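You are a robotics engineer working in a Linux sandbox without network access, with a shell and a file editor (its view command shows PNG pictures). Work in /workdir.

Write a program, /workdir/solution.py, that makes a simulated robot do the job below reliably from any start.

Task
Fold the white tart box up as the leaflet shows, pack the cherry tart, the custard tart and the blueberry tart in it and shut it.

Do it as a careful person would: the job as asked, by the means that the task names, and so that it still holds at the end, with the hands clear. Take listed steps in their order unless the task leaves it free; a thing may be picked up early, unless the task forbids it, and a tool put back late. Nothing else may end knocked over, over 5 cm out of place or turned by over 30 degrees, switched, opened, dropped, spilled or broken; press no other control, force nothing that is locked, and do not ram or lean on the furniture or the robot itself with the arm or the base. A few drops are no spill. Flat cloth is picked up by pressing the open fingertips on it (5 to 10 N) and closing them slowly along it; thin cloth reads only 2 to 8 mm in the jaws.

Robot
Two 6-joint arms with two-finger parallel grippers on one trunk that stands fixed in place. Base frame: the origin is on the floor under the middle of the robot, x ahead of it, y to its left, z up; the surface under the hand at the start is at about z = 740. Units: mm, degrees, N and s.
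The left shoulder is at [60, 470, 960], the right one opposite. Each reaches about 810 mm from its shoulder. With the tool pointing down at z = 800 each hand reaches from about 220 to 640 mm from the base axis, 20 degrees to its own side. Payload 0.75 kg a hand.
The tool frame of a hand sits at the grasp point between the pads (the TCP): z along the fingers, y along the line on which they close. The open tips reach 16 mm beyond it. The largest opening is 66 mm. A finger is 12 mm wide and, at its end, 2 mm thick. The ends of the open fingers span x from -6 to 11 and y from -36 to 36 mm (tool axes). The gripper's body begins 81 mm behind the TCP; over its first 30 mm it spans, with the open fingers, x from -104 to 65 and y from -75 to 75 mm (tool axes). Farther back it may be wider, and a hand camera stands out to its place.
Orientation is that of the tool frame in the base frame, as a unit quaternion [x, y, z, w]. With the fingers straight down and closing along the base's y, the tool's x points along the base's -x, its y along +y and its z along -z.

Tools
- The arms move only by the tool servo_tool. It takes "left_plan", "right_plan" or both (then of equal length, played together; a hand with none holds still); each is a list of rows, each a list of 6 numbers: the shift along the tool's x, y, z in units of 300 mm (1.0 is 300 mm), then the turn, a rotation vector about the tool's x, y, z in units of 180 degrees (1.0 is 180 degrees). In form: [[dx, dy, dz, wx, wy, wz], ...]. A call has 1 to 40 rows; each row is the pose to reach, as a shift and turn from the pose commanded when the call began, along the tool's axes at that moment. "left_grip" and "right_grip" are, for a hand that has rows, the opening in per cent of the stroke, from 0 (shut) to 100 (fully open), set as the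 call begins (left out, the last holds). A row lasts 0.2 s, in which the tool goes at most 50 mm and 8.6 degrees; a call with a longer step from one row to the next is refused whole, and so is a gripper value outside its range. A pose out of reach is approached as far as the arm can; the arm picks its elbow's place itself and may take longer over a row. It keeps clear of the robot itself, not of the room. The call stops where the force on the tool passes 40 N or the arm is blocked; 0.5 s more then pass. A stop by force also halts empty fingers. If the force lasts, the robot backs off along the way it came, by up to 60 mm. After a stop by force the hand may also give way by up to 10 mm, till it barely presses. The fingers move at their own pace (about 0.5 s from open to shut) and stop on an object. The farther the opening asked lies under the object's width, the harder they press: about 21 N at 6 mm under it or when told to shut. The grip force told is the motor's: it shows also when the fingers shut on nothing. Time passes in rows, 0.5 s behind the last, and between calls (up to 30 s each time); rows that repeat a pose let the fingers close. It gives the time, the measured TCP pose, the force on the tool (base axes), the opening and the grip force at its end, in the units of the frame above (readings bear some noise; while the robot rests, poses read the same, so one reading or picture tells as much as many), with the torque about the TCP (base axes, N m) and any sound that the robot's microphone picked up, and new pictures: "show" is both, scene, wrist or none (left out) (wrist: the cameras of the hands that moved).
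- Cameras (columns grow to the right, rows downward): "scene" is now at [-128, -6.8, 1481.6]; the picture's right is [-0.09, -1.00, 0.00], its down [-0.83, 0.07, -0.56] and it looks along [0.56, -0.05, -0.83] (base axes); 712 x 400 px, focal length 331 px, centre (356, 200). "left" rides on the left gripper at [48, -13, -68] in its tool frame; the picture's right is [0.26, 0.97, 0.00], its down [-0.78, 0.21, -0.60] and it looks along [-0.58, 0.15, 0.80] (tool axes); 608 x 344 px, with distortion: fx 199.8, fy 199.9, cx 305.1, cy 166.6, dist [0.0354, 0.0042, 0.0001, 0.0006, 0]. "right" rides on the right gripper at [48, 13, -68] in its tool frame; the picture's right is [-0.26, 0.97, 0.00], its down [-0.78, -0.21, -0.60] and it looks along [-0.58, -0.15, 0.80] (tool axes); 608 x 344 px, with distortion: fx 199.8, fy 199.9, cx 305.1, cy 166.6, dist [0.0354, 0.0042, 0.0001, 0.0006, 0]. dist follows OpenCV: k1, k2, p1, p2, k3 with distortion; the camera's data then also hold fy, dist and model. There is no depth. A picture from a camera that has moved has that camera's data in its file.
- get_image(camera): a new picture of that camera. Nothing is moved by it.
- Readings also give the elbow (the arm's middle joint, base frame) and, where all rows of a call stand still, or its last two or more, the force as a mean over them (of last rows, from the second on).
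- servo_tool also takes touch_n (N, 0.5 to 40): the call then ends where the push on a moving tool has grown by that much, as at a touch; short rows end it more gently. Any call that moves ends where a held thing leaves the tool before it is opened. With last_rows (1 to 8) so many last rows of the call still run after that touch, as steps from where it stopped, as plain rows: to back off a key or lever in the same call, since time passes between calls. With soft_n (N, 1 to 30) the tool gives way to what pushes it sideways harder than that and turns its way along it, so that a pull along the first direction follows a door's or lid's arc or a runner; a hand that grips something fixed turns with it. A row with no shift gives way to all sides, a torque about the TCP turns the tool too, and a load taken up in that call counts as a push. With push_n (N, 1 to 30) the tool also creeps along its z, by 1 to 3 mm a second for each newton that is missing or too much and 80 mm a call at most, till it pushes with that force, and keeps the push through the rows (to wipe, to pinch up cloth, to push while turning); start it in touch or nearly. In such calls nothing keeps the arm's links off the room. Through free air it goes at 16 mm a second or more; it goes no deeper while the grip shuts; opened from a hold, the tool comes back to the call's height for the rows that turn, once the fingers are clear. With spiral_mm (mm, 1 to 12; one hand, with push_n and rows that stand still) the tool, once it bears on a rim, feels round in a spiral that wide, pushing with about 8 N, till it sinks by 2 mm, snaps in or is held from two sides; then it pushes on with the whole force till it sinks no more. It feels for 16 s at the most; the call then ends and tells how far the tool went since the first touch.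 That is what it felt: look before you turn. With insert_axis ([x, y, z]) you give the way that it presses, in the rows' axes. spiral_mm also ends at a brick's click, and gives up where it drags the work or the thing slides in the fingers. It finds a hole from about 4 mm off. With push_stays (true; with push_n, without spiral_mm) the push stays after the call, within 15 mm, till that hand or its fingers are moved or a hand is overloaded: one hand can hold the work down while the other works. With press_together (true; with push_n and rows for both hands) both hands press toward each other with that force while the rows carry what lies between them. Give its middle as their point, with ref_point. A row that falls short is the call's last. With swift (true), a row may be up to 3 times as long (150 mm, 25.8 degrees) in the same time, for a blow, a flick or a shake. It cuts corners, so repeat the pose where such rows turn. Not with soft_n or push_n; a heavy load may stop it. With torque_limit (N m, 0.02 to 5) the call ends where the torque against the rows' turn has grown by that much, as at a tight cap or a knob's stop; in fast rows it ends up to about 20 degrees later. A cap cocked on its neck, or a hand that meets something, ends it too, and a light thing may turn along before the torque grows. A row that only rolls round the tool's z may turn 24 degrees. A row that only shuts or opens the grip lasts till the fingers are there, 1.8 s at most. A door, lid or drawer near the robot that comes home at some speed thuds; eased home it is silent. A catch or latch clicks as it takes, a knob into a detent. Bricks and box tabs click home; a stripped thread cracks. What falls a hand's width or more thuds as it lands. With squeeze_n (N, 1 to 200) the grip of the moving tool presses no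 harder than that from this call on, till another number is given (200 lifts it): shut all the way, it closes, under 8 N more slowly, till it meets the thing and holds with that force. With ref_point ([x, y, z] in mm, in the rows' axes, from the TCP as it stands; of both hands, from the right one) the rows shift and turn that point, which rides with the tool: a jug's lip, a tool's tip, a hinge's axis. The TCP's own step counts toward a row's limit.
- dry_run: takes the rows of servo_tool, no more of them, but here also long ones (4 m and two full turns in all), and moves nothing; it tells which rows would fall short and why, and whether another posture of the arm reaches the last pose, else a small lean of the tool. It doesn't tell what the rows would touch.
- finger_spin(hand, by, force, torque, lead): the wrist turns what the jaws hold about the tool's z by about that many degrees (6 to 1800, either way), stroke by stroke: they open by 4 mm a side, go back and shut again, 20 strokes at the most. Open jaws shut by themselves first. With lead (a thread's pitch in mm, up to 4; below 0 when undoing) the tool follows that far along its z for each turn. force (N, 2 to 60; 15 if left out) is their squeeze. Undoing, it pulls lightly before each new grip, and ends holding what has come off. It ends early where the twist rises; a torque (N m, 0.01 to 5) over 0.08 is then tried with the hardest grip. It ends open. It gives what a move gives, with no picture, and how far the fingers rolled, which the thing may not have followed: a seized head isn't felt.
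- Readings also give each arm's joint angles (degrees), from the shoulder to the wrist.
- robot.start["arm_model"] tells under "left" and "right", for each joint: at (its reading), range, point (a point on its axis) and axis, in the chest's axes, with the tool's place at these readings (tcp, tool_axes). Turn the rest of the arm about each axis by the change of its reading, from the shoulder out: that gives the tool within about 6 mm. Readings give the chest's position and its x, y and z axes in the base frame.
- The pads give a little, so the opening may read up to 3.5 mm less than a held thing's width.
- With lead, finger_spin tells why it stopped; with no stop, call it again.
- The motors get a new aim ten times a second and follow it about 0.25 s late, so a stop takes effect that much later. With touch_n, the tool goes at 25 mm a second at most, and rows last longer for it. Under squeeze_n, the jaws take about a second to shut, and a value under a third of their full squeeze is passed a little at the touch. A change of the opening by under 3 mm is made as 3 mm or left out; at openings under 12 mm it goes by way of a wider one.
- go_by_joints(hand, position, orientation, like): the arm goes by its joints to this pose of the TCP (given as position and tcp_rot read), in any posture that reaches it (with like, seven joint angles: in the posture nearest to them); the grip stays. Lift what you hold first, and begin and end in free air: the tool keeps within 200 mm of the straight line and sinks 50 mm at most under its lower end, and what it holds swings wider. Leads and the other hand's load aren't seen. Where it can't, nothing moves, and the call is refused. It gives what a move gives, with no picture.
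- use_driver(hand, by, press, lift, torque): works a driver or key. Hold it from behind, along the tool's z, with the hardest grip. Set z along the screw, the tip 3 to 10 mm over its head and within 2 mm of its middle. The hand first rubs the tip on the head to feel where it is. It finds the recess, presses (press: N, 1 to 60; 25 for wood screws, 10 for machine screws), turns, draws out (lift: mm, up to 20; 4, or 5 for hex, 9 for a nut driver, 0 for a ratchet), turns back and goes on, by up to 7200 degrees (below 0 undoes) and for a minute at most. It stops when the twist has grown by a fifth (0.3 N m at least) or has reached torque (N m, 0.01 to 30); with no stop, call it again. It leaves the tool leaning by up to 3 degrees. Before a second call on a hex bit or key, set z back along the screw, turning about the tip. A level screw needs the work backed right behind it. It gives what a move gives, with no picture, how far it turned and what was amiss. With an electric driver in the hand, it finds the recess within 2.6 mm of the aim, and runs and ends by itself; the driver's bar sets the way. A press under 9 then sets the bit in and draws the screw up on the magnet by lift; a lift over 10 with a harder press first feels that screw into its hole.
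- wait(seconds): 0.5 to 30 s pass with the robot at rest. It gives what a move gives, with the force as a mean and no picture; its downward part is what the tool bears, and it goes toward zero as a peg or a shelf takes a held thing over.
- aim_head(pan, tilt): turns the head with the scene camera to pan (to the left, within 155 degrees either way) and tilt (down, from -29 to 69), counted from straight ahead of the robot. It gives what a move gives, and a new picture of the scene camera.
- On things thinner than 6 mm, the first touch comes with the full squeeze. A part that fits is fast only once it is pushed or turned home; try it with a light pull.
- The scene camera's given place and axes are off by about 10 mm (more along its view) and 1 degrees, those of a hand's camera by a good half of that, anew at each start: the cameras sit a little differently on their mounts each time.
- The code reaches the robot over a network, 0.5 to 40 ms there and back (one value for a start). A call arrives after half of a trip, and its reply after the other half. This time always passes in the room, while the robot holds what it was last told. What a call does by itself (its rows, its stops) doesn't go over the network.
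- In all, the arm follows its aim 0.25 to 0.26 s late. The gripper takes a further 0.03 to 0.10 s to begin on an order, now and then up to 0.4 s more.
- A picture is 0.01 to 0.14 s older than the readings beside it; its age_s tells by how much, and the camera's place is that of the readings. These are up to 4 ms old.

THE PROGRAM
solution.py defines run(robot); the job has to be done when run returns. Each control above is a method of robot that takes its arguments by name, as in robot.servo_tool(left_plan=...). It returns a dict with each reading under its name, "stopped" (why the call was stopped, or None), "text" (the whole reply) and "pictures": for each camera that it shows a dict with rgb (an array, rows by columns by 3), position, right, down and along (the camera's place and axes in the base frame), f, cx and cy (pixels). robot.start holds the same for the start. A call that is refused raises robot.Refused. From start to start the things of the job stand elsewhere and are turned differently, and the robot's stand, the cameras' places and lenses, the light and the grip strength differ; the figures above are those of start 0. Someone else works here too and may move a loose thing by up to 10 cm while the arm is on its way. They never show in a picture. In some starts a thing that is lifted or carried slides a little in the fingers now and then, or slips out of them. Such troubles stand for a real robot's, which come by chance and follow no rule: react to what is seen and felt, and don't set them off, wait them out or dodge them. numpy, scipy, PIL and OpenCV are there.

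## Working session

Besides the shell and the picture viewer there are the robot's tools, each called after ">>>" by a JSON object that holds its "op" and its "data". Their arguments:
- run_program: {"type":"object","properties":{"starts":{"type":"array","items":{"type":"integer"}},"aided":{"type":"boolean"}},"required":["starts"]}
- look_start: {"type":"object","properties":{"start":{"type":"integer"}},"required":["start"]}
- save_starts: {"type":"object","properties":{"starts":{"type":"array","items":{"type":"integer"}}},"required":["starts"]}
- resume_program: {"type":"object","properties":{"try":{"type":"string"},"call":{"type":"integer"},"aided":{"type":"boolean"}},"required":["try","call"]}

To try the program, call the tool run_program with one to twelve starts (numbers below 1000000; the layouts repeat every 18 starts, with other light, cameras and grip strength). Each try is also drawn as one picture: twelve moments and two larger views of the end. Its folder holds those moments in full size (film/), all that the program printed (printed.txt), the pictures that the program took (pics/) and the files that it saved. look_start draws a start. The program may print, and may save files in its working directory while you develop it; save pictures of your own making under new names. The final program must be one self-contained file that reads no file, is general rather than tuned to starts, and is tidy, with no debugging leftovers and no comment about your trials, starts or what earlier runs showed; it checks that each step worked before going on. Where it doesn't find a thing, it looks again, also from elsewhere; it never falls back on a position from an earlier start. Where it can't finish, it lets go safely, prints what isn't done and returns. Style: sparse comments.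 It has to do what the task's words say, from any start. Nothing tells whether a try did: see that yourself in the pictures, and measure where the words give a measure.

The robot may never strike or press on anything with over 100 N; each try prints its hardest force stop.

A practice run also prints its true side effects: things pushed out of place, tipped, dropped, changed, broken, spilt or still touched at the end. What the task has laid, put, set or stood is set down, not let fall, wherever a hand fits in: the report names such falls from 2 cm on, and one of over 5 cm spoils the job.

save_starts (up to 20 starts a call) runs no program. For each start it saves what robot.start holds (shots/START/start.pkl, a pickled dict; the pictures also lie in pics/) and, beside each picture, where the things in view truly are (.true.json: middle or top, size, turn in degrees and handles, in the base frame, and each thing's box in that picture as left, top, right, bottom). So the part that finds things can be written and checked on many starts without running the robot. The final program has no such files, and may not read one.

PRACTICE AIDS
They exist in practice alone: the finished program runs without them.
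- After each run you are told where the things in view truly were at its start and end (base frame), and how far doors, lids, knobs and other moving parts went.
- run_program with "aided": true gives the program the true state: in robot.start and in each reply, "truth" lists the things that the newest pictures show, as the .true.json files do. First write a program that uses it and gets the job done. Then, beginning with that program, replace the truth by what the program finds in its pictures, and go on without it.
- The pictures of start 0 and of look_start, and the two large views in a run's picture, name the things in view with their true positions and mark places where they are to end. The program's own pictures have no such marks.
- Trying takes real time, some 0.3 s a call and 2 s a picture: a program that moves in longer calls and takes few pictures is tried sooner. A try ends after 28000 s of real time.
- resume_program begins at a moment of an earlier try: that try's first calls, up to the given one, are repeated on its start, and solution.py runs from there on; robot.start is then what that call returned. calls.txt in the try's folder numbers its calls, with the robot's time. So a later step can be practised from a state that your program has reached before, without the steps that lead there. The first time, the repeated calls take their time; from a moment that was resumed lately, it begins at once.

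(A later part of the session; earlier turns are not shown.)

>>> {"op": "run_program", "data": {"starts": [8,2,7], "aided": true}}

```text
start 8: the program ran to its end; ended at 1355 s after 847 calls; force stops 1, the hardest at 40 N; side effects: none; picture: runs/060_start8/film.png
truly, at the start (base frame, mm): white tart box middle [397.0, 5.0, 741.0], turned -4.0 degrees; cherry tart middle [278.0, -252.0, 751.0], turned 103.0 degrees; white tart box inside top [397.0, 6.0, 743.0], turned -4.0 degrees; custard tart middle [487.0, -296.0, 751.0], turned 114.0 degrees; blueberry tart middle [589.0, -265.0, 751.0], turned 117.0 degrees; white tart box left side middle [286.0, 12.0, 741.0], turned to -0.0 degrees (shut 90.0, open 0.0); white tart box left back ear middle [294.0, 127.0, 741.0], turned to 0.0 degrees (shut 90.0, open 0.0); white tart box left front ear middle [279.0, -103.0, 741.0], turned to -0.0 degrees (shut 90.0, open 0.0); white tart box back wall middle [404.0, 120.0, 741.0], turned to -0.0 degrees (shut 90.0, open 0.0); white tart box inner wall middle [385.0, -170.0, 741.0], turned to -0.0 degrees (shut 90.0, open 0.0); white tart box front wall middle [389.0, -111.0, 741.0], turned to -0.0 degrees (shut 90.0, open 0.0); white tart box wall top middle [387.0, -141.0, 741.0], turned to -0.0 degrees (shut 90.0, open 0.0); white tart box left lid wing middle [312.0, 240.0, 741.0], turned to 0.0 degrees (shut 90.0, open 0.0); white tart box right side middle [507.0, -3.0, 741.0], turned to -0.0 degrees (shut 90.0, open 0.0); white tart box lid middle [411.0, 230.0, 741.0], turned to 0.0 degrees (shut 90.0, open 0.0); white tart box right back ear middle [514.0, 112.0, 741.0], turned to 0.0 degrees (shut 90.0, open 0.0)
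truly, at the end (base frame, mm): white tart box middle [434.0, -30.0, 741.0], turned 6.0 degrees; cherry tart middle [403.0, 8.0, 754.0], turned 96.0 degrees; white tart box inside top [434.0, -28.0, 743.0], turned 6.0 degrees; custard tart middle [412.0, -69.0, 754.0], turned -151.0 degrees; blueberry tart middle [462.0, -29.0, 754.0], turned 118.0 degrees; white tart box lid middle [421.0, 81.0, 865.0], turned to 49.6 degrees (shut 90.0, open 0.0); white tart box wall top middle [444.0, -115.0, 795.0], turned to 80.8 degrees (shut 90.0, open 0.0); white tart box front wall middle [444.0, -118.0, 768.0], turned to 89.5 degrees (shut 90.0, open 0.0); white tart box left lid wing middle [344.0, 51.0, 865.0], turned to 89.2 degrees (shut 90.0, open 0.0); white tart box inner wall middle [443.0, -111.0, 769.0], turned to 98.4 degrees (shut 90.0, open 0.0); white tart box lid flap middle [425.0, 49.0, 958.0], turned to 53.0 degrees (shut 90.0, open 0.0); white tart box back wall middle [422.0, 76.0, 762.0], turned to 49.0 degrees (shut 90.0, open 0.0); white tart box left side middle [350.0, -39.0, 768.0], turned to 89.8 degrees (shut 90.0, open 0.0)
truly, parts that move: white tart box left side turns from 90 (shut) to 0 (open) degrees: -0 at the start, -0 to 154.5 on the way, 89.8 at the end; white tart box left back ear turns from 90 (shut) to 0 (open) degrees: 0 at the start, -57.3 to 149.2 on the way, 90 at the end; white tart box left front ear turns from 90 (shut) to 0 (open) degrees: -0 at the start, -57.4 to 149 on the way, 89.6 at the end; white tart box back wall turns from 90 (shut) to 0 (open) degrees: -0 at the start, -0.5 to 91.2 on the way, 49 at the end; white tart box inner wall turns from 90 (shut) to 0 (open) degrees: -0 at the start, -0 to 109.2 on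 the way, 98.4 at the end; white tart box front wall turns from 90 (shut) to 0 (open) degrees: -0 at the start, -0.1 to 90.7 on the way, 89.5 at the end; white tart box wall top turns from 90 (shut) to 0 (open) degrees: -0 at the start, -0 to 97.5 on the way, 80.8 at the end; white tart box left lid wing turns from 90 (shut) to 0 (open) degrees: 0 at the start, 0 to 154.5 on the way, 89.2 at the end

# 692 (434 -26 -82) err [-3.8  1.9 -0.2] sh0.80 SAW fbe=83/87
# 705 (434 -25 -82) bac=17 err [-3.2  2.3  0.1] sh0.80 SAW fbe=83/88
# 709 (434 -25 -82) err [-4.1  2.6  0.1] sh0.67 SAW fbe=83/88
# 719 (434 -25 -82) bac=38 err [-4.5  2.3 -0.4] sh0.71
== 726 pack the cherry tart t1636
  carry 727 cherry right [ 274. -250.] -> [399.  12.] slants [8, 8]
== 750 pack the custard tart t1678
  carry 751 custard right [ 512. -278.] -> [406. -59.] slants [8, 8]
== 771 pack the blueberry tart t1723
  carry 772 blueberry right [ 586. -262.] -> [456. -21.] slants [8, 8]
== 795 shut t1763
    812 tipped d(3 4 0.1) fro=90 top=80 lid=56 nfe=90 nbe=90 fw=93 fbe=90 l F[-2.  1. -0.] m[-5.  6. -0.] w54/0 r F[ 2. -3. 17.] m[-1.  2. -0.] w40/0
# 816 (432 -29 -83) lid=54 err [-3.9  1.9  0.3] sh0.64 SAW fbe=85/90
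    821 e30 f62 d(3 3 -0.3) top=80 lid=59 fla=64 nfe=90 nbe=90 fw=93 ffe=90 fbe=90 l F[ 0.  0. -0.] m[-1.  1.  2.] w54/0 r F[ 1. -1.  0.] m[-1. -1.  0.] w50/0
    823 e25 f80 d(1 4 0.2) top=80 lid=65 fla=76 nfe=90 nbe=90 fw=93 ffe=90 fbe=90 l F[ 0. -0. -1.] m[-1.  1.  2.] w54/0 r F[ 2. -1. -0.] m[ 1.  1. -0.] w46/0
    825 e22 f97 d(-0 5 0.4) top=80 lid=71 fla=83 nfe=90 nbe=90 fw=93 ffe=90 fbe=90 l F[ 1.  0. -0.] m[-1.  1.  2.] w54/0 r F[-0.  2.  0.] m[3. 2. 0.] w40/0
    827 e21 f112 d(-0 5 0.2) top=80 lid=72 fla=94 nfe=90 nbe=90 fw=93 ffe=90 fbe=90 l F[-2.  0.  0.] m[-1.  1.  2.] w54/0 r F[1. 1. 0.] m[5. 4. 0.] w36/1
    829 e17 f112 d(-0 5 0.2) top=80 lid=75 fla=95 nfe=90 nbe=90 fw=93 ffe=90 fbe=90 l F[ 0. -0. -1.] m[-1.  1.  2.] w54/0 r F[ 1. -1.  0.] m[4. 3. 0.] w36/1
    831 e12 f108 d(-0 5 0.2) top=80 lid=79 fla=94 nfe=90 nbe=90 fw=93 ffe=90 fbe=90 l F[-1.  1. -0.] m[-1.  2.  2.] w54/0 r F[ 0. -0. -1.] m[3. 4. 1.] w36/0
    833 released d(6 4 -1.3) top=80 lid=77 nfe=90 nbe=90 fw=93 ffe=90 fbe=90 l F[ 0.  1. -1.] m[-1.  1.  2.] w54/0 r F[ 0. -0. -0.] m[ 1. -1.  0.] w56/0
    835 down d(5 4 -1.1) top=80 lid=84 fla=55 nfe=90 nbe=90 fw=93 ffe=90 fbe=90 l F[-0.  1.  1.] m[-1.  1.  2.] w54/0 r F[ 1. -2.  4.] m[-1.  1.  6.] w56/0
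    838 pressed d(3 5 -1.0) top=81 bac=91 lid=84 fla=54 nfe=90 nbe=90 fw=93 ffe=90 fbe=90 l F[-0.  0. -0.] m[-1.  1.  3.] w54/0 r F[ 4. -5. 19.] m[-2.  4. 10.] w57/2
    840 left off d(3 5 -1.0) top=81 bac=91 lid=84 fla=54 nfe=90 nbe=90 fw=93 ffe=90 fbe=90 l F[-1. -1. -1.] m[-1. -1. -1.] w54/0 r F[ 4. -4. 20.] m[-2.  4. 10.] w57/2
# 847 (434 -30 -84) lid=50 err [-3.7  1.6 -0.2] sh0.71 SAW bac=89/49 SAW lid=90/50 SAW fla=85/53
calls 847 real 1913

start 2: the program ran to its end; ended at 1435 s after 889 calls; force stops 0; side effects: none; picture: runs/060_start2/film.png
truly, at the start (base frame, mm): white tart box middle [395.0, 27.0, 741.0], turned 18.0 degrees; cherry tart middle [568.0, -279.0, 751.0], turned 30.0 degrees; white tart box inside top [394.0, 29.0, 743.0], turned 18.0 degrees; custard tart middle [444.0, -247.0, 751.0], turned 32.0 degrees; blueberry tart middle [316.0, -269.0, 751.0], turned 1.0 degrees; white tart box back wall middle [358.0, 137.0, 741.0], turned to -0.0 degrees (shut 90.0, open 0.0); white tart box left back ear middle [254.0, 101.0, 741.0], turned to 0.0 degrees (shut 90.0, open 0.0); white tart box left side middle [290.0, -8.0, 741.0], turned to -0.0 degrees (shut 90.0, open 0.0); white tart box inner wall middle [450.0, -139.0, 741.0], turned to -0.0 degrees (shut 90.0, open 0.0); white tart box right back ear middle [463.0, 171.0, 741.0], turned to 0.0 degrees (shut 90.0, open 0.0); white tart box right side middle [500.0, 62.0, 741.0], turned to -0.0 degrees (shut 90.0, open 0.0); white tart box lid middle [323.0, 242.0, 741.0], turned to 0.0 degrees (shut 90.0, open 0.0); white tart box left front ear middle [326.0, -117.0, 741.0], turned to -0.0 degrees (shut 90.0, open 0.0); white tart box wall top middle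 [441.0, -111.0, 741.0], turned to -0.0 degrees (shut 90.0, open 0.0); white tart box left lid wing middle [227.0, 213.0, 741.0], turned to 0.0 degrees (shut 90.0, open 0.0); white tart box front wall middle [431.0, -83.0, 741.0], turned to -0.0 degrees (shut 90.0, open 0.0)
truly, at the end (base frame, mm): white tart box middle [439.0, -9.0, 741.0], turned 7.0 degrees; cherry tart middle [409.0, 22.0, 754.0], turned 124.0 degrees; white tart box inside top [439.0, -7.0, 743.0], turned 7.0 degrees; custard tart middle [418.0, -48.0, 754.0], turned 119.0 degrees; blueberry tart middle [465.0, -9.0, 754.0], turned -22.0 degrees; white tart box lid middle [427.0, 93.0, 864.0], turned to 54.0 degrees (shut 90.0, open 0.0); white tart box left lid wing middle [350.0, 63.0, 862.0], turned to 88.4 degrees (shut 90.0, open 0.0); white tart box lid flap middle [432.0, 54.0, 957.0], turned to 44.7 degrees (shut 90.0, open 0.0); white tart box wall top middle [449.0, -95.0, 795.0], turned to 81.9 degrees (shut 90.0, open 0.0); white tart box back wall middle [427.0, 96.0, 762.0], turned to 49.9 degrees (shut 90.0, open 0.0); white tart box front wall middle [449.0, -98.0, 768.0], turned to 89.5 degrees (shut 90.0, open 0.0); white tart box inner wall middle [448.0, -91.0, 769.0], turned to 97.3 degrees (shut 90.0, open 0.0)
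truly, parts that move: white tart box back wall turns from 90 (shut) to 0 (open) degrees: -0 at the start, -0.6 to 90.5 on the way, 49.9 at the end; white tart box left back ear turns from 90 (shut) to 0 (open) degrees: 0 at the start, -25.7 to 149.3 on the way, 90 at the end; white tart box left side turns from 90 (shut) to 0 (open) degrees: -0 at the start, -0 to 145.6 on the way, 89 at the end; white tart box inner wall turns from 90 (shut) to 0 (open) degrees: -0 at the start, -0 to 108 on the way, 97.3 at the end; white tart box right back ear turns from 90 (shut) to 0 (open) degrees: 0 at the start, -66.5 to 150.6 on the way, 90 at the end; white tart box right side turns from 90 (shut) to 0 (open) degrees: -0 at the start, -0 to 157.3 on the way, 89.8 at the end; white tart box lid turns from 90 (shut) to 0 (open) degrees: 0 at the start, -1.2 to 89.7 on the way, 54 at the end; white tart box left front ear turns from 90 (shut) to 0 (open) degrees: -0 at the start, -25.7 to 150.2 on the way, 89.6 at the end
 hand was stopped (stopped in row 2 (right hand): the held thing left the tool; the commanded pose is now the measured one)
# 801 (440 -20 -84) err [-1.6  0.3 -0.2] sh0.89 SAW nfe=80/90
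  tarts off 802 {'ch': array([2., 1.]), 'cu': array([ 2., -1.]), 'bl': array([ -4., -20.])}
  carry 802 blueberry right [ 308. -326.] -> [466. -16.] slants [16, 16]
pack the blueberry tart: the blueberry tart is not in the fingers
  NOTE 813 heard: thud
  carry 815 blueberry right [ 314. -284.] -> [466. -16.] slants [16, 16]
== 836 shut t1834
# 848 (440 -20 -84) err [-1.6  1.2 -0.1] sh0.74 SAW top=76/81 SAW fbe=81/87
    853 tipped d(1 1 0.2) fro=90 top=82 lid=54 nbe=90 fw=92 ffe=90 fbe=90 l F[-1.  2.  1.] m[-5.  9. -1.] w54/1 r F[ 1. -2. 18.] m[-2.  1.  0.] w40/0
# 857 (439 -21 -84) lid=54 err [-1.2 -0.2  0.3] sh0.60 SAW top=76/82 SAW fbe=82/90
    863 e30 f62 d(1 0 0.0) top=82 lid=59 nbe=90 fw=92 ffe=90 fbe=90 l F[ 0. -1.  0.] m[-1.  3.  0.] w54/0 r F[-0. -1. -1.] m[0. 0. 1.] w51/0
    865 e25 f80 d(0 1 0.0) top=82 lid=66 fla=75 nbe=90 fw=92 ffe=90 fbe=90 l F[-0. -1.  0.] m[-1.  3.  1.] w54/0 r F[ 1. -1. -0.] m[1. 1. 1.] w46/0
    867 e22 f97 d(-3 1 0.2) top=82 bac=88 lid=71 fla=84 nbe=90 fw=92 ffe=90 fbe=90 l F[ 0.  0. -0.] m[-1.  3.  1.] w54/0 r F[1. 0. 0.] m[1. 2. 1.] w41/0
    869 e21 f112 d(-3 1 0.2) top=82 bac=87 lid=72 fla=94 nbe=90 fw=92 ffe=90 fbe=90 l F[-3. -1.  0.] m[-1.  3.  1.] w54/0 r F[ 1. -0.  1.] m[3. 3. 2.] w35/0
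    871 e17 f112 d(-3 1 0.2) top=82 bac=87 lid=76 fla=95 nbe=90 fw=92 ffe=90 fbe=90 l F[-1. -1.  0.] m[-1.  3.  0.] w54/0 r F[ 2. -2.  2.] m[3. 1. 1.] w35/0
    873 e12 f108 d(-3 1 0.2) top=82 bac=87 lid=80 fla=93 nbe=90 fw=92 ffe=90 fbe=90 l F[-1.  0.  0.] m[-1.  3.  0.] w54/0 r F[1. 1. 0.] m[2. 2. 1.] w35/0
    875 released d(-4 2 0.7) top=82 bac=87 lid=80 fla=44 nbe=90 fw=92 ffe=90 fbe=90 l F[-2. -0.  1.] m[-1.  4.  0.] w54/0 r F[-1.  2. -0.] m[2. 4. 2.] w57/0
    877 down d(-6 4 0.4) top=82 bac=87 lid=89 fla=31 nbe=90 fw=92 ffe=90 fbe=90 l F[-2.  0. -0.] m[-3.  6. -0.] w54/1 r F[2. 1. 1.] m[5. 5. 1.] w58/6
    880 pressed d(-7 6 0.8) top=82 bac=87 lid=90 fla=27 nbe=90 fw=92 ffe=90 fbe=90 l F[-2.  0.  0.] m[-4.  7. -0.] w54/1 r F[ 5. -3. 16.] m[4. 8. 6.] w58/6
    882 left off d(-7 6 0.8) top=82 bac=87 lid=90 fla=27 nbe=90 fw=92 ffe=90 fbe=90 l F[ 1.  1. -1.] m[-1.  1. -3.] w54/0 r F[ 5. -3. 16.] m[4. 8. 6.] w58/5
# 889 (439 -9 -84) lid=54 err [-1.2 -0.6 -0.1] sh0.62 SAW top=76/82 SAW bac=89/50 SAW lid=89/54 SAW fla=85/45
calls 889 real 1991

start 7: the program ran to its end; ended at 1508 s after 934 calls; force stops 0; side effects: none; picture: runs/060_start7/film.png
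truly, at the start (base frame, mm): white tart box middle [409.0, 273.0, 741.0], turned 44.0 degrees; cherry tart middle [339.0, -10.0, 751.0], turned -8.0 degrees; white tart box inside top [408.0, 275.0, 743.0], turned 44.0 degrees; custard tart middle [513.0, -42.0, 751.0], turned 33.0 degrees; blueberry tart middle [605.0, 80.0, 751.0], turned 79.0 degrees; leaflet middle [591.0, 480.0, 873.0], turned -38.0 degrees; white tart box right back ear middle [408.0, 433.0, 741.0], turned to 0.0 degrees (shut 90.0, open 0.0); white tart box back wall middle [328.0, 356.0, 741.0], turned to -0.0 degrees (shut 90.0, open 0.0); white tart box right side middle [488.0, 351.0, 741.0], turned to -0.0 degrees (shut 90.0, open 0.0); white tart box right lid wing middle [320.0, 508.0, 741.0], turned to 0.0 degrees (shut 90.0, open 0.0); white tart box lid middle [251.0, 435.0, 741.0], turned to 0.0 degrees (shut 90.0, open 0.0); white tart box left front ear middle [411.0, 114.0, 741.0], turned to -0.0 degrees (shut 90.0, open 0.0); white tart box left back ear middle [250.0, 278.0, 741.0], turned to 0.0 degrees (shut 90.0, open 0.0); white tart box left side middle [330.0, 196.0, 741.0], turned to -0.0 degrees (shut 90.0, open 0.0); white tart box right front ear middle [569.0, 269.0, 741.0], turned to -0.0 degrees (shut 90.0, open 0.0); white tart box left lid wing middle [177.0, 367.0, 741.0], turned to 0.0 degrees (shut 90.0, open 0.0)
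truly, at the end (base frame, mm): white tart box middle [433.0, -24.0, 741.0], turned 6.0 degrees; white tart box inside top [433.0, -22.0, 743.0], turned 6.0 degrees; custard tart middle [412.0, -64.0, 754.0], turned 97.0 degrees; blueberry tart middle [465.0, -20.0, 754.0], turned 94.0 degrees; leaflet middle [598.0, 498.0, 873.0], turned -41.0 degrees; white tart box lid flap middle [438.0, -74.0, 915.0], turned to 1.7 degrees (shut 90.0, open 0.0); white tart box wall top middle [442.0, -109.0, 795.0], turned to 82.4 degrees (shut 90.0, open 0.0); white tart box front wall middle [442.0, -112.0, 768.0], turned to 89.5 degrees (shut 90.0, open 0.0); white tart box inner wall middle [442.0, -105.0, 769.0], turned to 96.7 degrees (shut 90.0, open 0.0); white tart box back wall middle [423.0, 69.0, 768.0], turned to 81.8 degrees (shut 90.0, open 0.0); white tart box left lid wing middle [352.0, -16.0, 834.0], turned to 89.6 degrees (shut 90.0, open 0.0)
truly, parts that move: white tart box right back ear turns from 90 (shut) to 0 (open) degrees: 0 at the start, -74.4 to 149.5 on the way, 90 at the end; white tart box back wall turns from 90 (shut) to 0 (open) degrees: -0 at the start, -1.7 to 90.5 on the way, 81.8 at the end; white tart box right side turns from 90 (shut) to 0 (open) degrees: -0 at the start, -0 to 159.7 on the way, 90.9 at the end; white tart box right lid wing turns from 90 (shut) to 0 (open) degrees: 0 at the start, 0 to 160.2 on the way, 93.8 at the end; white tart box lid turns from 90 (shut) to 0 (open) degrees: 0 at the start, -1.2 to 92 on the way, 72.6 at the end; white tart box left front ear turns from 90 (shut) to 0 (open) degrees: -0 at the start, -65.9 to 149.4 on the way, 89.6 at the end; white tart box left back ear turns from 90 (shut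) to 0 (open) degrees: 0 at the start, -65.9 to 149.1 on the way, 90 at the end; white tart box left side turns from 90 (shut) to 0 (open) degrees: -0 at the start, -0 to 157.1 on the way, 89.2 at the end
25 -84) err [ 1.4  3.8 -0. ] sh0.74 SAW top=86/81
== 857 pack the blueberry tart t1887
  tarts off 858 {'bl': array([1., 4.]), 'ch': array([4., 4.]), 'cu': array([4., 1.])}
  carry 858 blueberry left [623. 220.] -> [461. -18.] slants [24, 24]
  tarts off 880 {'ch': array([4., 3.]), 'cu': array([4., 1.]), 'bl': array([5., 4.])}
# 881 (431 -25 -84) err [2.2 3.4 0. ] sh0.75 SAW top=86/81
== 881 shut t1932
# 884 (431 -25 -84) err [2.6 2.8 0.2] sh0.66 SAW top=87/81
# 891 (431 -25 -84) err [1.7 2.6 0.2] sh0.49 SAW top=87/81 SAW fbe=81/87
    896 tipped d(2 -1 0.1) fro=90 top=82 inn=97 lid=56 nfe=90 nbe=90 fw=94 ffe=90 fbe=90 l F[-2. -0.  0.] m[-4.  7.  0.] w54/0 r F[ 4. -8. 20.] m[-1.  2.  1.] w40/0
# 900 (431 -27 -84) lid=54 err [2.3 3.  0.3] sh0.62 SAW top=87/82 SAW fbe=81/90
    908 e30 f62 d(4 -3 -0.3) top=82 inn=97 lid=60 fla=66 nfe=90 nbe=90 fw=94 ffe=90 l F[-0. -1.  0.] m[1. 2. 2.] w54/0 r F[-0.  0.  0.] m[-0.  1. -1.] w51/0
    910 e25 f80 d(4 -3 -0.3) top=82 inn=97 lid=67 fla=76 nfe=90 nbe=90 fw=94 ffe=90 l F[-1. -1.  0.] m[1. 2. 2.] w54/0 r F[-0.  1. -0.] m[3. 2. 0.] w46/0
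    912 e22 f97 d(2 -2 -0.3) top=82 inn=97 bac=88 lid=72 fla=85 nfe=90 nbe=90 fw=94 ffe=90 l F[ 0.  0. -1.] m[1. 2. 2.] w54/0 r F[ 1.  1. -1.] m[ 4.  2. -1.] w41/0
    914 e21 f112 d(2 -2 -0.1) top=82 inn=97 bac=88 lid=73 fla=100 nfe=90 nbe=90 fw=94 ffe=90 l F[-2. -1.  1.] m[1. 2. 2.] w54/1 r F[ 0.  1. -0.] m[ 4.  3. -1.] w35/0
    916 e17 f112 d(2 -2 -0.3) top=82 inn=97 bac=88 lid=77 fla=100 nfe=90 nbe=90 fw=94 ffe=90 l F[-2.  0.  0.] m[1. 3. 2.] w54/0 r F[ 2.  1. -1.] m[ 4.  3. -2.] w35/1
    918 e12 f108 d(2 -2 -0.3) top=82 inn=97 bac=88 lid=81 fla=98 nfe=90 nbe=90 fw=94 ffe=90 l F[-1.  0. -1.] m[1. 3. 2.] w54/1 r F[1. 3. 0.] m[ 3.  4. -1.] w35/1
    920 released d(3 -1 -0.5) top=82 inn=97 bac=88 lid=80 fla=12 nfe=90 nbe=90 fw=94 ffe=90 l F[-0. -0. -1.] m[1. 3. 2.] w54/0 r F[ 1.  1. -0.] m[3. 3. 2.] w55/3
    922 down d(2 -1 -0.4) top=82 inn=97 bac=88 lid=91 fla=-3 nfe=90 nbe=90 fw=94 ffe=90 l F[-1. -0.  0.] m[1. 3. 2.] w54/0 r F[ 2. -1.  0.] m[ 6.  3. -0.] w55/1
    925 pressed d(0 1 -0.3) top=82 inn=97 bac=88 lid=92 fla=-20 nfe=90 nbe=90 fw=94 ffe=90 l F[-1.  0.  0.] m[-0.  5.  2.] w54/1 r F[ 2. -0.  9.] m[5. 5. 2.] w55/1
    927 left off d(0 1 -0.3) top=82 inn=97 bac=88 lid=92 fla=-21 nfe=90 nbe=90 fw=94 ffe=90 l F[ 2.  2. -0.] m[-2.  1. -1.] w54/0 r F[1. 1. 8.] m[5. 5. 2.] w55/1
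# 934 (433 -24 -84) lid=92 err [1.5 7.4 0.1] sh0.55 SAW top=87/82 SAW fla=85/2
calls 934 real 2085
```

```bash
cd /workdir; wc -l src/*; ls runs | tail -15
```

```text
  393 src/a_base.py
   88 src/b_box.py
  342 src/c_see.py
  259 src/d_plan.py
   40 src/dev.py
  656 src/e_job.py
    1 src/s.py
   79 src/x1.py
 1858 total
051_start8
052_start8
053_start8
054_start8
055_start8
056_start8
057_start8
058_start8
059_start11
059_start16
059_start3
059_start8
060_start2
060_start7
060_start8
```

```bash
cd /workdir; cat src/a_base.py src/b_box.py
```

```text
from functools import partial
from itertools import islice

import cv2
import numpy as np
from scipy.ndimage import map_coordinates
from scipy.optimize import least_squares
from scipy.spatial.transform import Rotation

rad, deg, norm = np.radians, np.degrees, np.linalg.norm
TABLE = 740.
SIGN = {'left': -1, 'right': 1}
OTHER = {'left': 'right', 'right': 'left'}
TIP = np.array([2.5, 0, 15.5])


class Failed(Exception):
    pass


# ---------------------------------------------------------------- poses

def unit(v):
    return np.asarray(v, float) / norm(v)


def cos(a):
    return np.cos(rad(a))


def sin(a):
    return np.sin(rad(a))


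def rx(a):
    return np.array([[1, 0, 0], [0, cos(a), -sin(a)], [0, sin(a), cos(a)]])


def ry(a):
    return np.array([[cos(a), 0, sin(a)], [0, 1, 0], [-sin(a), 0, cos(a)]])


def rz(a):
    return np.array([[cos(a), -sin(a), 0], [sin(a), cos(a), 0], [0, 0, 1]])


def rotv(v):
    return cv2.Rodrigues(rad(np.asarray(v, float)))[0]


def logr(R):
    return deg(Rotation.from_matrix(R).as_rotvec())


def pose(R=np.eye(3), p=(0, 0, 0)):
    T = np.eye(4)
    T[:3, :3], T[:3, 3] = R, p
    return T


def shift(*d):
    return pose(p=d)


def inv(T):
    return pose(T[:3, :3].T, -T[:3, :3].T @ T[:3, 3])


def tf(T, P):
    return np.asarray(P, float) @ T[:3, :3].T + T[:3, 3]


def place(R, p, at=TIP):
    """The pose with orientation R whose point `at` lies at p."""
    return pose(R, np.asarray(p, float) - R @ np.asarray(at, float))


def blend(A, B, t, at=TIP):
    R = A[:3, :3] @ rotv(logr(A[:3, :3].T @ B[:3, :3]) * t)
    return place(R, tf(A, at) * (1 - t) + tf(B, at) * t, at)


def apart(A, B, at=TIP):
    return norm(tf(A, at) - tf(B, at)), norm(logr(A[:3, :3].T @ B[:3, :3]))


def flat_pose(x, y, yaw):
    return pose(rz(yaw), [x, y, TABLE])


def yaw_of(T):
    return deg(np.arctan2(T[1, 0], T[0, 0]))


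def wrap(a):
    return (a + 180) % 360 - 180


DOWN = ry(180)


# ---------------------------------------------------------------- arms

Q_MIN = np.array([-175, -104, 2, -175, -105, -175])
Q_MAX = np.array([175, 70, 178, 175, 126, 175])
STIFFNESS = np.array([.75, 3.5, 3.6, .8, 1.9, .2])  # N m per degree


def shoulder(hand):
    return np.array([60, -470. * SIGN[hand], 960])


def chain(hand, q):
    """Tool pose, and a point and the axis of each joint."""
    s, p0 = SIGN[hand], shoulder(hand)
    R1 = rz(s * q[0])
    R2 = R1 @ ry(q[1])
    R3 = R2 @ ry(q[2])
    R4 = R3 @ rz(s * q[3])
    R5 = R4 @ ry(q[4])
    R6 = R5 @ rz(s * q[5])
    p1 = p0 + R2 @ [59.55, 0, 300]
    p2 = p1 + R3[:, 2] * 300
    axes = np.array([[0, 0, s], R1[:, 1], R2[:, 1], s * R3[:, 2], R4[:, 1], s * R5[:, 2]])
    return pose(R6, p2 + R6[:, 2] * 199.8), np.array([p0, p0, p1, p2, p2, p2]), axes


def fk(hand, q):
    return chain(hand, q)[0]


def ik(hand, T):
    s = SIGN[hand]
    w = T[:3, 3] - T[:3, 2] * 199.8 - shoulder(hand)
    upper, kink = np.hypot(59.55, 300), np.arctan2(59.55, 300)
    c = (w @ w - upper ** 2 - 300 ** 2) / (600 * upper)
    if abs(c) > 1:
        return None
    bend = np.arccos(c)
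    rise = np.arctan2(np.hypot(w[0], w[1]), w[2]) - np.arctan2(300 * np.sin(bend), upper + 300 * c)
    q1, q2, q3 = deg([np.arctan2(w[1], w[0]), rise - kink, bend + kink])
    M = (rz(q1) @ ry(q2 + q3)).T @ T[:3, :3]
    q4, q5, q6 = deg([np.arctan2(M[1, 2], M[0, 2]), np.arccos(np.clip(M[2, 2], -1, 1)),
                      np.arctan2(M[2, 1], -M[2, 0])])
    return np.array([s * q1, q2, q3, s * q4, q5, s * q6])


def joint_margin(hand, T):
    q = ik(hand, T)
    return -99 if q is None else min((q - Q_MIN).min(), (Q_MAX - q).min())


def gravity_torque(hand, q):
    T, P, A = chain(hand, q)
    masses = ((P[0] + P[2]) / 2, .8, 1), ((P[2] + P[3]) / 2, .8, 2), (tf(T, [-8, 0, -130]), .9, 5)
    return sum(m * (np.arange(6) <= last) * (A * np.cross(p - P, [0, 0, -.00981])).sum(1)
               for p, m, last in masses)


def read_pose(reply, hand):
    return pose(Rotation.from_quat(reply[hand + '_tcp_rot']).as_matrix(), reply[hand + '_position'])


class Arm:
    """One arm: where it truly is, and what to command so that it gets to a goal."""

    def __init__(self, hand):
        self.hand = hand
        self.cal = np.zeros(18)  # joint offsets, sag per N m, camera mount
        # A joint trails its command by a constant, by its weight, and by friction.
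        self.lag = np.c_[np.zeros(6), [0, .05, 0, 0, 0, 0], [.15, .5, .45, .15, .4, .25], [0, .04, .04, 0, 0, 0]]
        spread = ([.05, 0, .1, 0], [.2, .05, .2, .03], [.2, .08, .2, .05], [.1, .3, .1, 0], [.1, .3, .2, 0],
                  [.1, 0, .1, 0])
        self.lag_cov = np.array([np.diag(np.square(s)) for s in spread])
        self.sense = np.zeros(6)
        self.load, self.press, self.trim = np.zeros(6), 0, 0
        self.command = self.goal = None

    def read(self, reply):
        self.q = np.delete(reply[self.hand + '_joint angles'], 2).astype(float)
        told = read_pose(reply, self.hand)
        for _ in range(2):
            T, P, A = chain(self.hand, self.q)
            J = np.r_[np.cross(A, T[:3, 3] - P).T, A.T * 100]
            miss = np.r_[told[:3, 3] - T[:3, 3], 100 * rad(logr(told[:3, :3] @ T[:3, :3].T))]
            self.q += deg(np.linalg.solve(J.T @ J + np.eye(6) * 100, J.T @ miss))
        self.width, self.grip_force = reply[self.hand + '_gripper_width'], reply[self.hand + '_finger_force']
        self.force = np.array(reply.get(self.hand + '_mean force', reply[self.hand + '_force']))

    def error(self, q, cal=None):
        cal = self.cal if cal is None else cal
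        return cal[:6] + cal[6:12] * gravity_torque(self.hand, q)

    @property
    def pose(self):
        return fk(self.hand, self.q + self.error(self.q))

    def solve(self, T):
        q = ik(self.hand, T)
        if q is None:
            raise Failed('a pose is out of reach')
        return q - self.error(q)

    def lag_terms(self, q):
        G = gravity_torque(self.hand, q)
        return np.c_[np.ones(6), G, -self.sense, -self.sense * abs(G)]

    def give(self, q, load):
        """How far the joints yield to a force (load[:3]) exerted at a tool point (load[3:])."""
        T, P, A = chain(self.hand, q)
        return np.cross(A, tf(T, load[3:]) - P) @ load[:3] / 1000 / STIFFNESS

    def downward(self, q, strain):
        """The downward force that a strain of the joints amounts to."""
        T, P, A = chain(self.hand, q)
        J = np.r_[np.cross(A, T[:3, 3] - P).T / 1000, A.T * .1]
        return -np.linalg.solve(J @ J.T + np.eye(6) * 1e-4, J @ (strain * STIFFNESS))[2]

    def commands(self, path, load, free):
        """Poses to command along a path, and the joints that end up sliding."""
        pressing = load[:3].any()
        loaded = pressing or self.load[:3].any()
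        last = self.q if free else self.solve(self.goal)
        run, out = np.zeros(6), []
        for i, T in enumerate(path):
            q = self.solve(T)
            step, last, t = q - last, q, (i + 1) / len(path)
            self.sense = np.clip(self.sense * (.5 if pressing else .8) + step / (.1 if loaded else .07), -1, 1)
            run = np.where(run * step > 0, run + step, step)
            lag = self.lag_terms(q) * self.lag
            give = self.give(q, self.load) * (1 - t) + self.give(q, load) * t
            if pressing:
                # What is added against friction must neither lift the hand off nor trip the force stop.
                press, added = self.downward(q, give), -self.downward(q, lag[:, 2:].sum(1))
                excess = added - np.clip(added, -.15 * press, max(0, min(.25 * press, 27 - press)))
                give += self.give(q, np.r_[0, 0, excess, load[3:]])
            out.append(fk(self.hand, q - lag.sum(1) + give))
        self.goal, self.load = path[-1], load
        lesson = abs(run) > .6, self.lag_terms(q), q - lag.sum(1)
        if not pressing:
            # Left on, what is added against friction would make the joints creep past the goal.
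            out += [out[-1], fk(self.hand, q - lag[:, :2].sum(1))]
            self.sense = np.zeros(6)
        return out, lesson

    def learn(self, sliding, terms, commanded):
        seen = self.q - commanded
        for j in np.flatnonzero(sliding):
            P, h = self.lag_cov[j], terms[j]
            gain = P @ h / (h @ P @ h + .01)
            self.lag[j] += gain * np.clip(seen[j] - h @ self.lag[j], -.6, .6)
            P += np.diag([.0005, 0, .0005, 0]) - np.outer(gain, h @ P)


class Stopped(Failed):
    pass


def divide(start, path, step, turn, at=TIP, least=1):
    out = []
    for T in path:
        far, angle = apart(start, T, at)
        n = int(max(least, np.ceil(far / step - 1e-6), np.ceil(angle / turn - 1e-6)))
        out += [blend(start, T, (i + 1) / n, at) for i in range(n)]
        start = T
    return out


class Mover:
    def __init__(self, robot):
        self.robot = robot
        self.arm = {hand: Arm(hand) for hand in SIGN}
        self.clicks = 0
        self.take(robot.start)

    def take(self, reply):
        self.clicks += str(reply.get('heard')).count('click')
        for arm in self.arm.values():
            arm.read(reply)
        return reply

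    def wait(self, seconds):
        self.take(self.robot.wait(seconds=seconds))

    def anchor(self, hand):
        """Make the commanded pose known by commanding the present one."""
        arm = self.arm[hand]
        T = fk(hand, arm.q)
        self.take(self.robot.go_by_joints(hand=hand, position=T[:3, 3].tolist(),
                                          orientation=Rotation.from_matrix(T[:3, :3]).as_quat().tolist(),
                                          like=np.insert(arm.q, 2, 0).tolist()))
        arm.command, arm.goal, arm.load = T, arm.pose, np.zeros(6)

    def go(self, hand, *path, step=25, turn=6, rows=1, hold=0, free=True, grip=None, press=None, at=TIP,
           push=(0, 0), carrying=False, **options):
        """Lead the hand through true poses; press is a downward force at the tool point `at`."""
        arm = self.arm[hand]
        if press and arm.press:
            felt = norm(arm.force)
            arm.trim = .8 * arm.trim + np.clip(felt, .85 * arm.press, 30) - felt
            arm.trim = np.clip(arm.trim, -.6 * press, .3 * press)
        elif press is not None:
            arm.trim = 0
        if press is not None:
            arm.press = press
        load = arm.load if press is None else np.r_[push, -press - arm.trim, at]
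        free = free and not load[:3].any() and not arm.load[:3].any()
        if press:
            rows = max(rows, int(abs(arm.solve(path[-1]) - arm.solve(arm.goal)).max() / 5 / len(path)))
        commands, lesson = arm.commands(divide(arm.goal, path, step, turn, least=rows), load, free)
        plan = divide(arm.command, commands, 48, 8.3, at=(0, 0, 0)) + commands[-1:] * hold
        if grip is not None:
            options[hand + '_grip'] = float(np.clip(grip / .66, 0, 100))
        while plan:
            part, plan = plan[:40], plan[40:]
            steps = [inv(arm.command) @ T for T in part]
            options[hand + '_plan'] = [(D[:3, 3] / 300).tolist() + (logr(D[:3, :3]) / 180).tolist() for D in steps]
            reply = self.take(self.robot.servo_tool(**options))
            arm.command = read_pose(reply, hand) if reply['stopped'] else part[-1]
            if reply['stopped']:
                other = self.arm[OTHER[hand]]
                other.command = read_pose(reply, other.hand)
                if other.press:
                    self.go(other.hand, other.goal)
            if 'left the tool' in (reply['stopped'] or '') and not carrying:
                nearest = np.argmin([sum(apart(arm.command, T)) for T in part])
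                plan = divide(arm.command, part[nearest:] + plan, 48, 8.3, at=(0, 0, 0))
            elif reply['stopped'] or 'out of reach' in reply['text']:
                arm.command, arm.goal, arm.load, arm.press = read_pose(reply, hand), arm.pose, np.zeros(6), 0
                raise Stopped('the %s hand was stopped (%s)' % (hand, reply['stopped'] or 'out of reach'))
        if free and norm(arm.force) < 4:
            arm.learn(*lesson)

    def miss(self, hand, at=TIP):
        arm = self.arm[hand]
        return tf(arm.pose, at) - tf(arm.goal, at)

    def settle(self, hand, tolerance=.8):
        for _ in range(3):
            if norm(self.miss(hand)) > tolerance:
                self.go(hand, self.arm[hand].goal)

    def insist(self, hand, at=TIP, limit=12, tolerance=1.):
        """Push on until a tool point is where it should be, against what resists it."""
        arm = self.arm[hand]
        goal, extra = arm.goal, np.zeros(3)
        for _ in range(4):
            miss = tf(goal, at) - tf(arm.pose, at)
            if norm(miss) < tolerance or norm(extra) > limit - .1:
                break
            extra += miss
            extra *= min(1, limit / norm(extra))
            self.go(hand, shift(*extra) @ goal, free=False, rows=2)

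    def rise(self, hand, height, **options):
        """Go up, and toward the shoulder as far as the arm's reach asks for."""
        T = self.arm[hand].goal
        inward, up = unit(shoulder(hand)[:2] - T[:2, 3]), max(0, TABLE + height - tf(T, TIP)[2])
        for back in (0, 5, 10, 20, 35):
            above = shift(*inward * back, up) @ T
            if joint_margin(hand, above) > 0 and ik(hand, above)[2] > 22:
                break
        self.go(hand, above, **options)


# ---------------------------------------------------------------- clearance

def hand_blocks(hand, width):
    """The gripper as blocks (low corner, high corner) in the tool frame."""
    w, y = width / 2, 13 * SIGN[hand]
    blocks = [[(-37, -75, -108), (17, 75, -78)], [(-40, -35, -215), (30, 35, -108)],
              [(17, y - 22, -110), (65, y + 22, -66)], [(-118, -25, -145), (-37, 25, -95)]]
    for back, front, half, thick in ((0, 15.5, 7, 5), (-16, 0, 13, 11), (-36, -16, 20, 18), (-78, -36, 28, 26)):
        blocks += [[(-half, w, back), (half, w + thick, front)], [(-half, -w - thick, back), (half, -w, front)]]
    return np.array(blocks, float)


GRID = np.stack(np.meshgrid(*[[0, .5, 1]] * 3), -1).reshape(-1, 1, 3)
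DECK = np.array([[(-400, -605, 0), (185, 605, 833)]], float)


def block_points(blocks):
    return (blocks[:, 0] + GRID * (blocks[:, 1] - blocks[:, 0])).reshape(-1, 3)


def block_gap(blocks, points):
    outside = np.maximum(blocks[:, None, 0] - points, points - blocks[:, None, 1])
    return (norm(np.maximum(outside, 0), axis=-1) + np.minimum(outside.max(-1), 0)).min()


def forearm(hand, T):
    _, P, _ = chain(hand, ik(hand, T))
    return np.linspace(P[2], P[3], 8)


# ---------------------------------------------------------------- the box

# Blank frame: origin under the middle of the base, x to the front wall, y to the far side.
CARD = 3.


def mirrored(half):
    half = np.array(half, float)
    return np.vstack([half, half[::-1] * [1, -1]])


def make_panels():
    """name: (parent, crease frame with y outward, outline on the flat blank)"""
    def crease(x, y, outward):
        return pose(rz(outward - 90), [x, y, CARD / 2])

    panels = {
        'base': (None, None, mirrored([(89.1, 84), (-89, 84)])),
        'front': ('base', crease(89.1, 0, 0), mirrored([(142.3, 85.2), (89.1, 85.2)])),
        'top': ('front', crease(142.3, 0, 0), mirrored([(149, 81.3), (142.3, 81.3)])),
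        'inner': ('top', crease(149, 0, 0),
                  mirrored([(200, 27), (203, 30), (203, 61), (200, 64), (200, 78.6), (149, 81.3)])),
        'back': ('base', crease(-89, 0, 180), mirrored([(-89, 84), (-142, 84)])),
        'lid': ('back', crease(-142, 0, 180), mirrored([(-142, 79.4), (-310.4, 79.4)])),
        'flap': ('lid', crease(-310.4, 0, 180), mirrored([(-310.4, 75), (-356, 63.5)]))}
    side = np.array([(86.3, 84), (86.3, 137.2), (-86.3, 137.2), (-86.3, 84)])
    ear = np.array([(85.7, 87), (145.7, 87), (145.7, 125.3), (125.5, 135.1), (85.7, 135.1)])
    wing = np.array([(-148.5, 79.4), (-150, 87), (-158, 99.5), (-174, 112), (-197.5, 124.7), (-286.5, 124.7),
                     (-304, 79.4)])
    for name, s in (('near', -1), ('far', 1)):
        panels[name + ' side'] = ('base', crease(0, 84 * s, 90 * s), (side * [1, s])[::s])
        panels[name + ' wing'] = ('lid', crease(-242, 79.4 * s, 90 * s), (wing * [1, s])[::s])
        for end, e in (('front', 1), ('back', -1)):
            panels['%s %s ear' % (name, end)] = (name + ' side', crease(85.7 * e, 111 * s, 90 - 90 * e),
                                                 (ear * [e, s])[::e * s])
    return panels


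PANELS = make_panels()
CREASES = list(PANELS)[1:]


def length_of(name):
    _, crease, outline = PANELS[name]
    return tf(inv(crease), np.c_[outline, np.zeros(len(outline))])[:, 1].max()


def along_outline(outline, spacing):
    return np.vstack([np.linspace(a, b, int(norm(b - a) / spacing) + 1, endpoint=False)
                      for a, b in zip(outline, np.roll(outline, -1, 0))])


RIMS = {name: along_outline(np.c_[p[2], np.full(len(p[2]), CARD / 2)], 12) for name, p in PANELS.items()}


class Box:
    def __init__(self, base, angle=()):
        self.base = base
        self.angle = dict.fromkeys(CREASES, 0.)
        self.angle.update(angle)

    def slack(self):
        """By how much each crease may have moved by itself."""
        return np.array([.01 if abs(a) < 1 else 2. for a in self.angle.values()])

    def frames(self):
        """For each panel, the pose that takes it from the flat blank to the room."""
        out = {'base': self.base}
        for name in CREASES:
            parent, crease, _ = PANELS[name]
            out[name] = out[parent] @ crease @ pose(rx(self.angle[name])) @ inv(crease)
        return out

    def crease(self, name):
        return self.frames()[PANELS[name][0]] @ PANELS[name][1]

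    def corners(self):
        return [tf(F, np.c_[PANELS[name][2], np.full(len(PANELS[name][2]), CARD / 2)])
                for name, F in self.frames().items()]

    def rims(self, but=()):
        return np.vstack([tf(F, RIMS[name]) for name, F in self.frames().items() if name not in but])


def span(name, low, high):
    return [{name: angle} for angle in np.arange(low, high + 1, 4.)]
```

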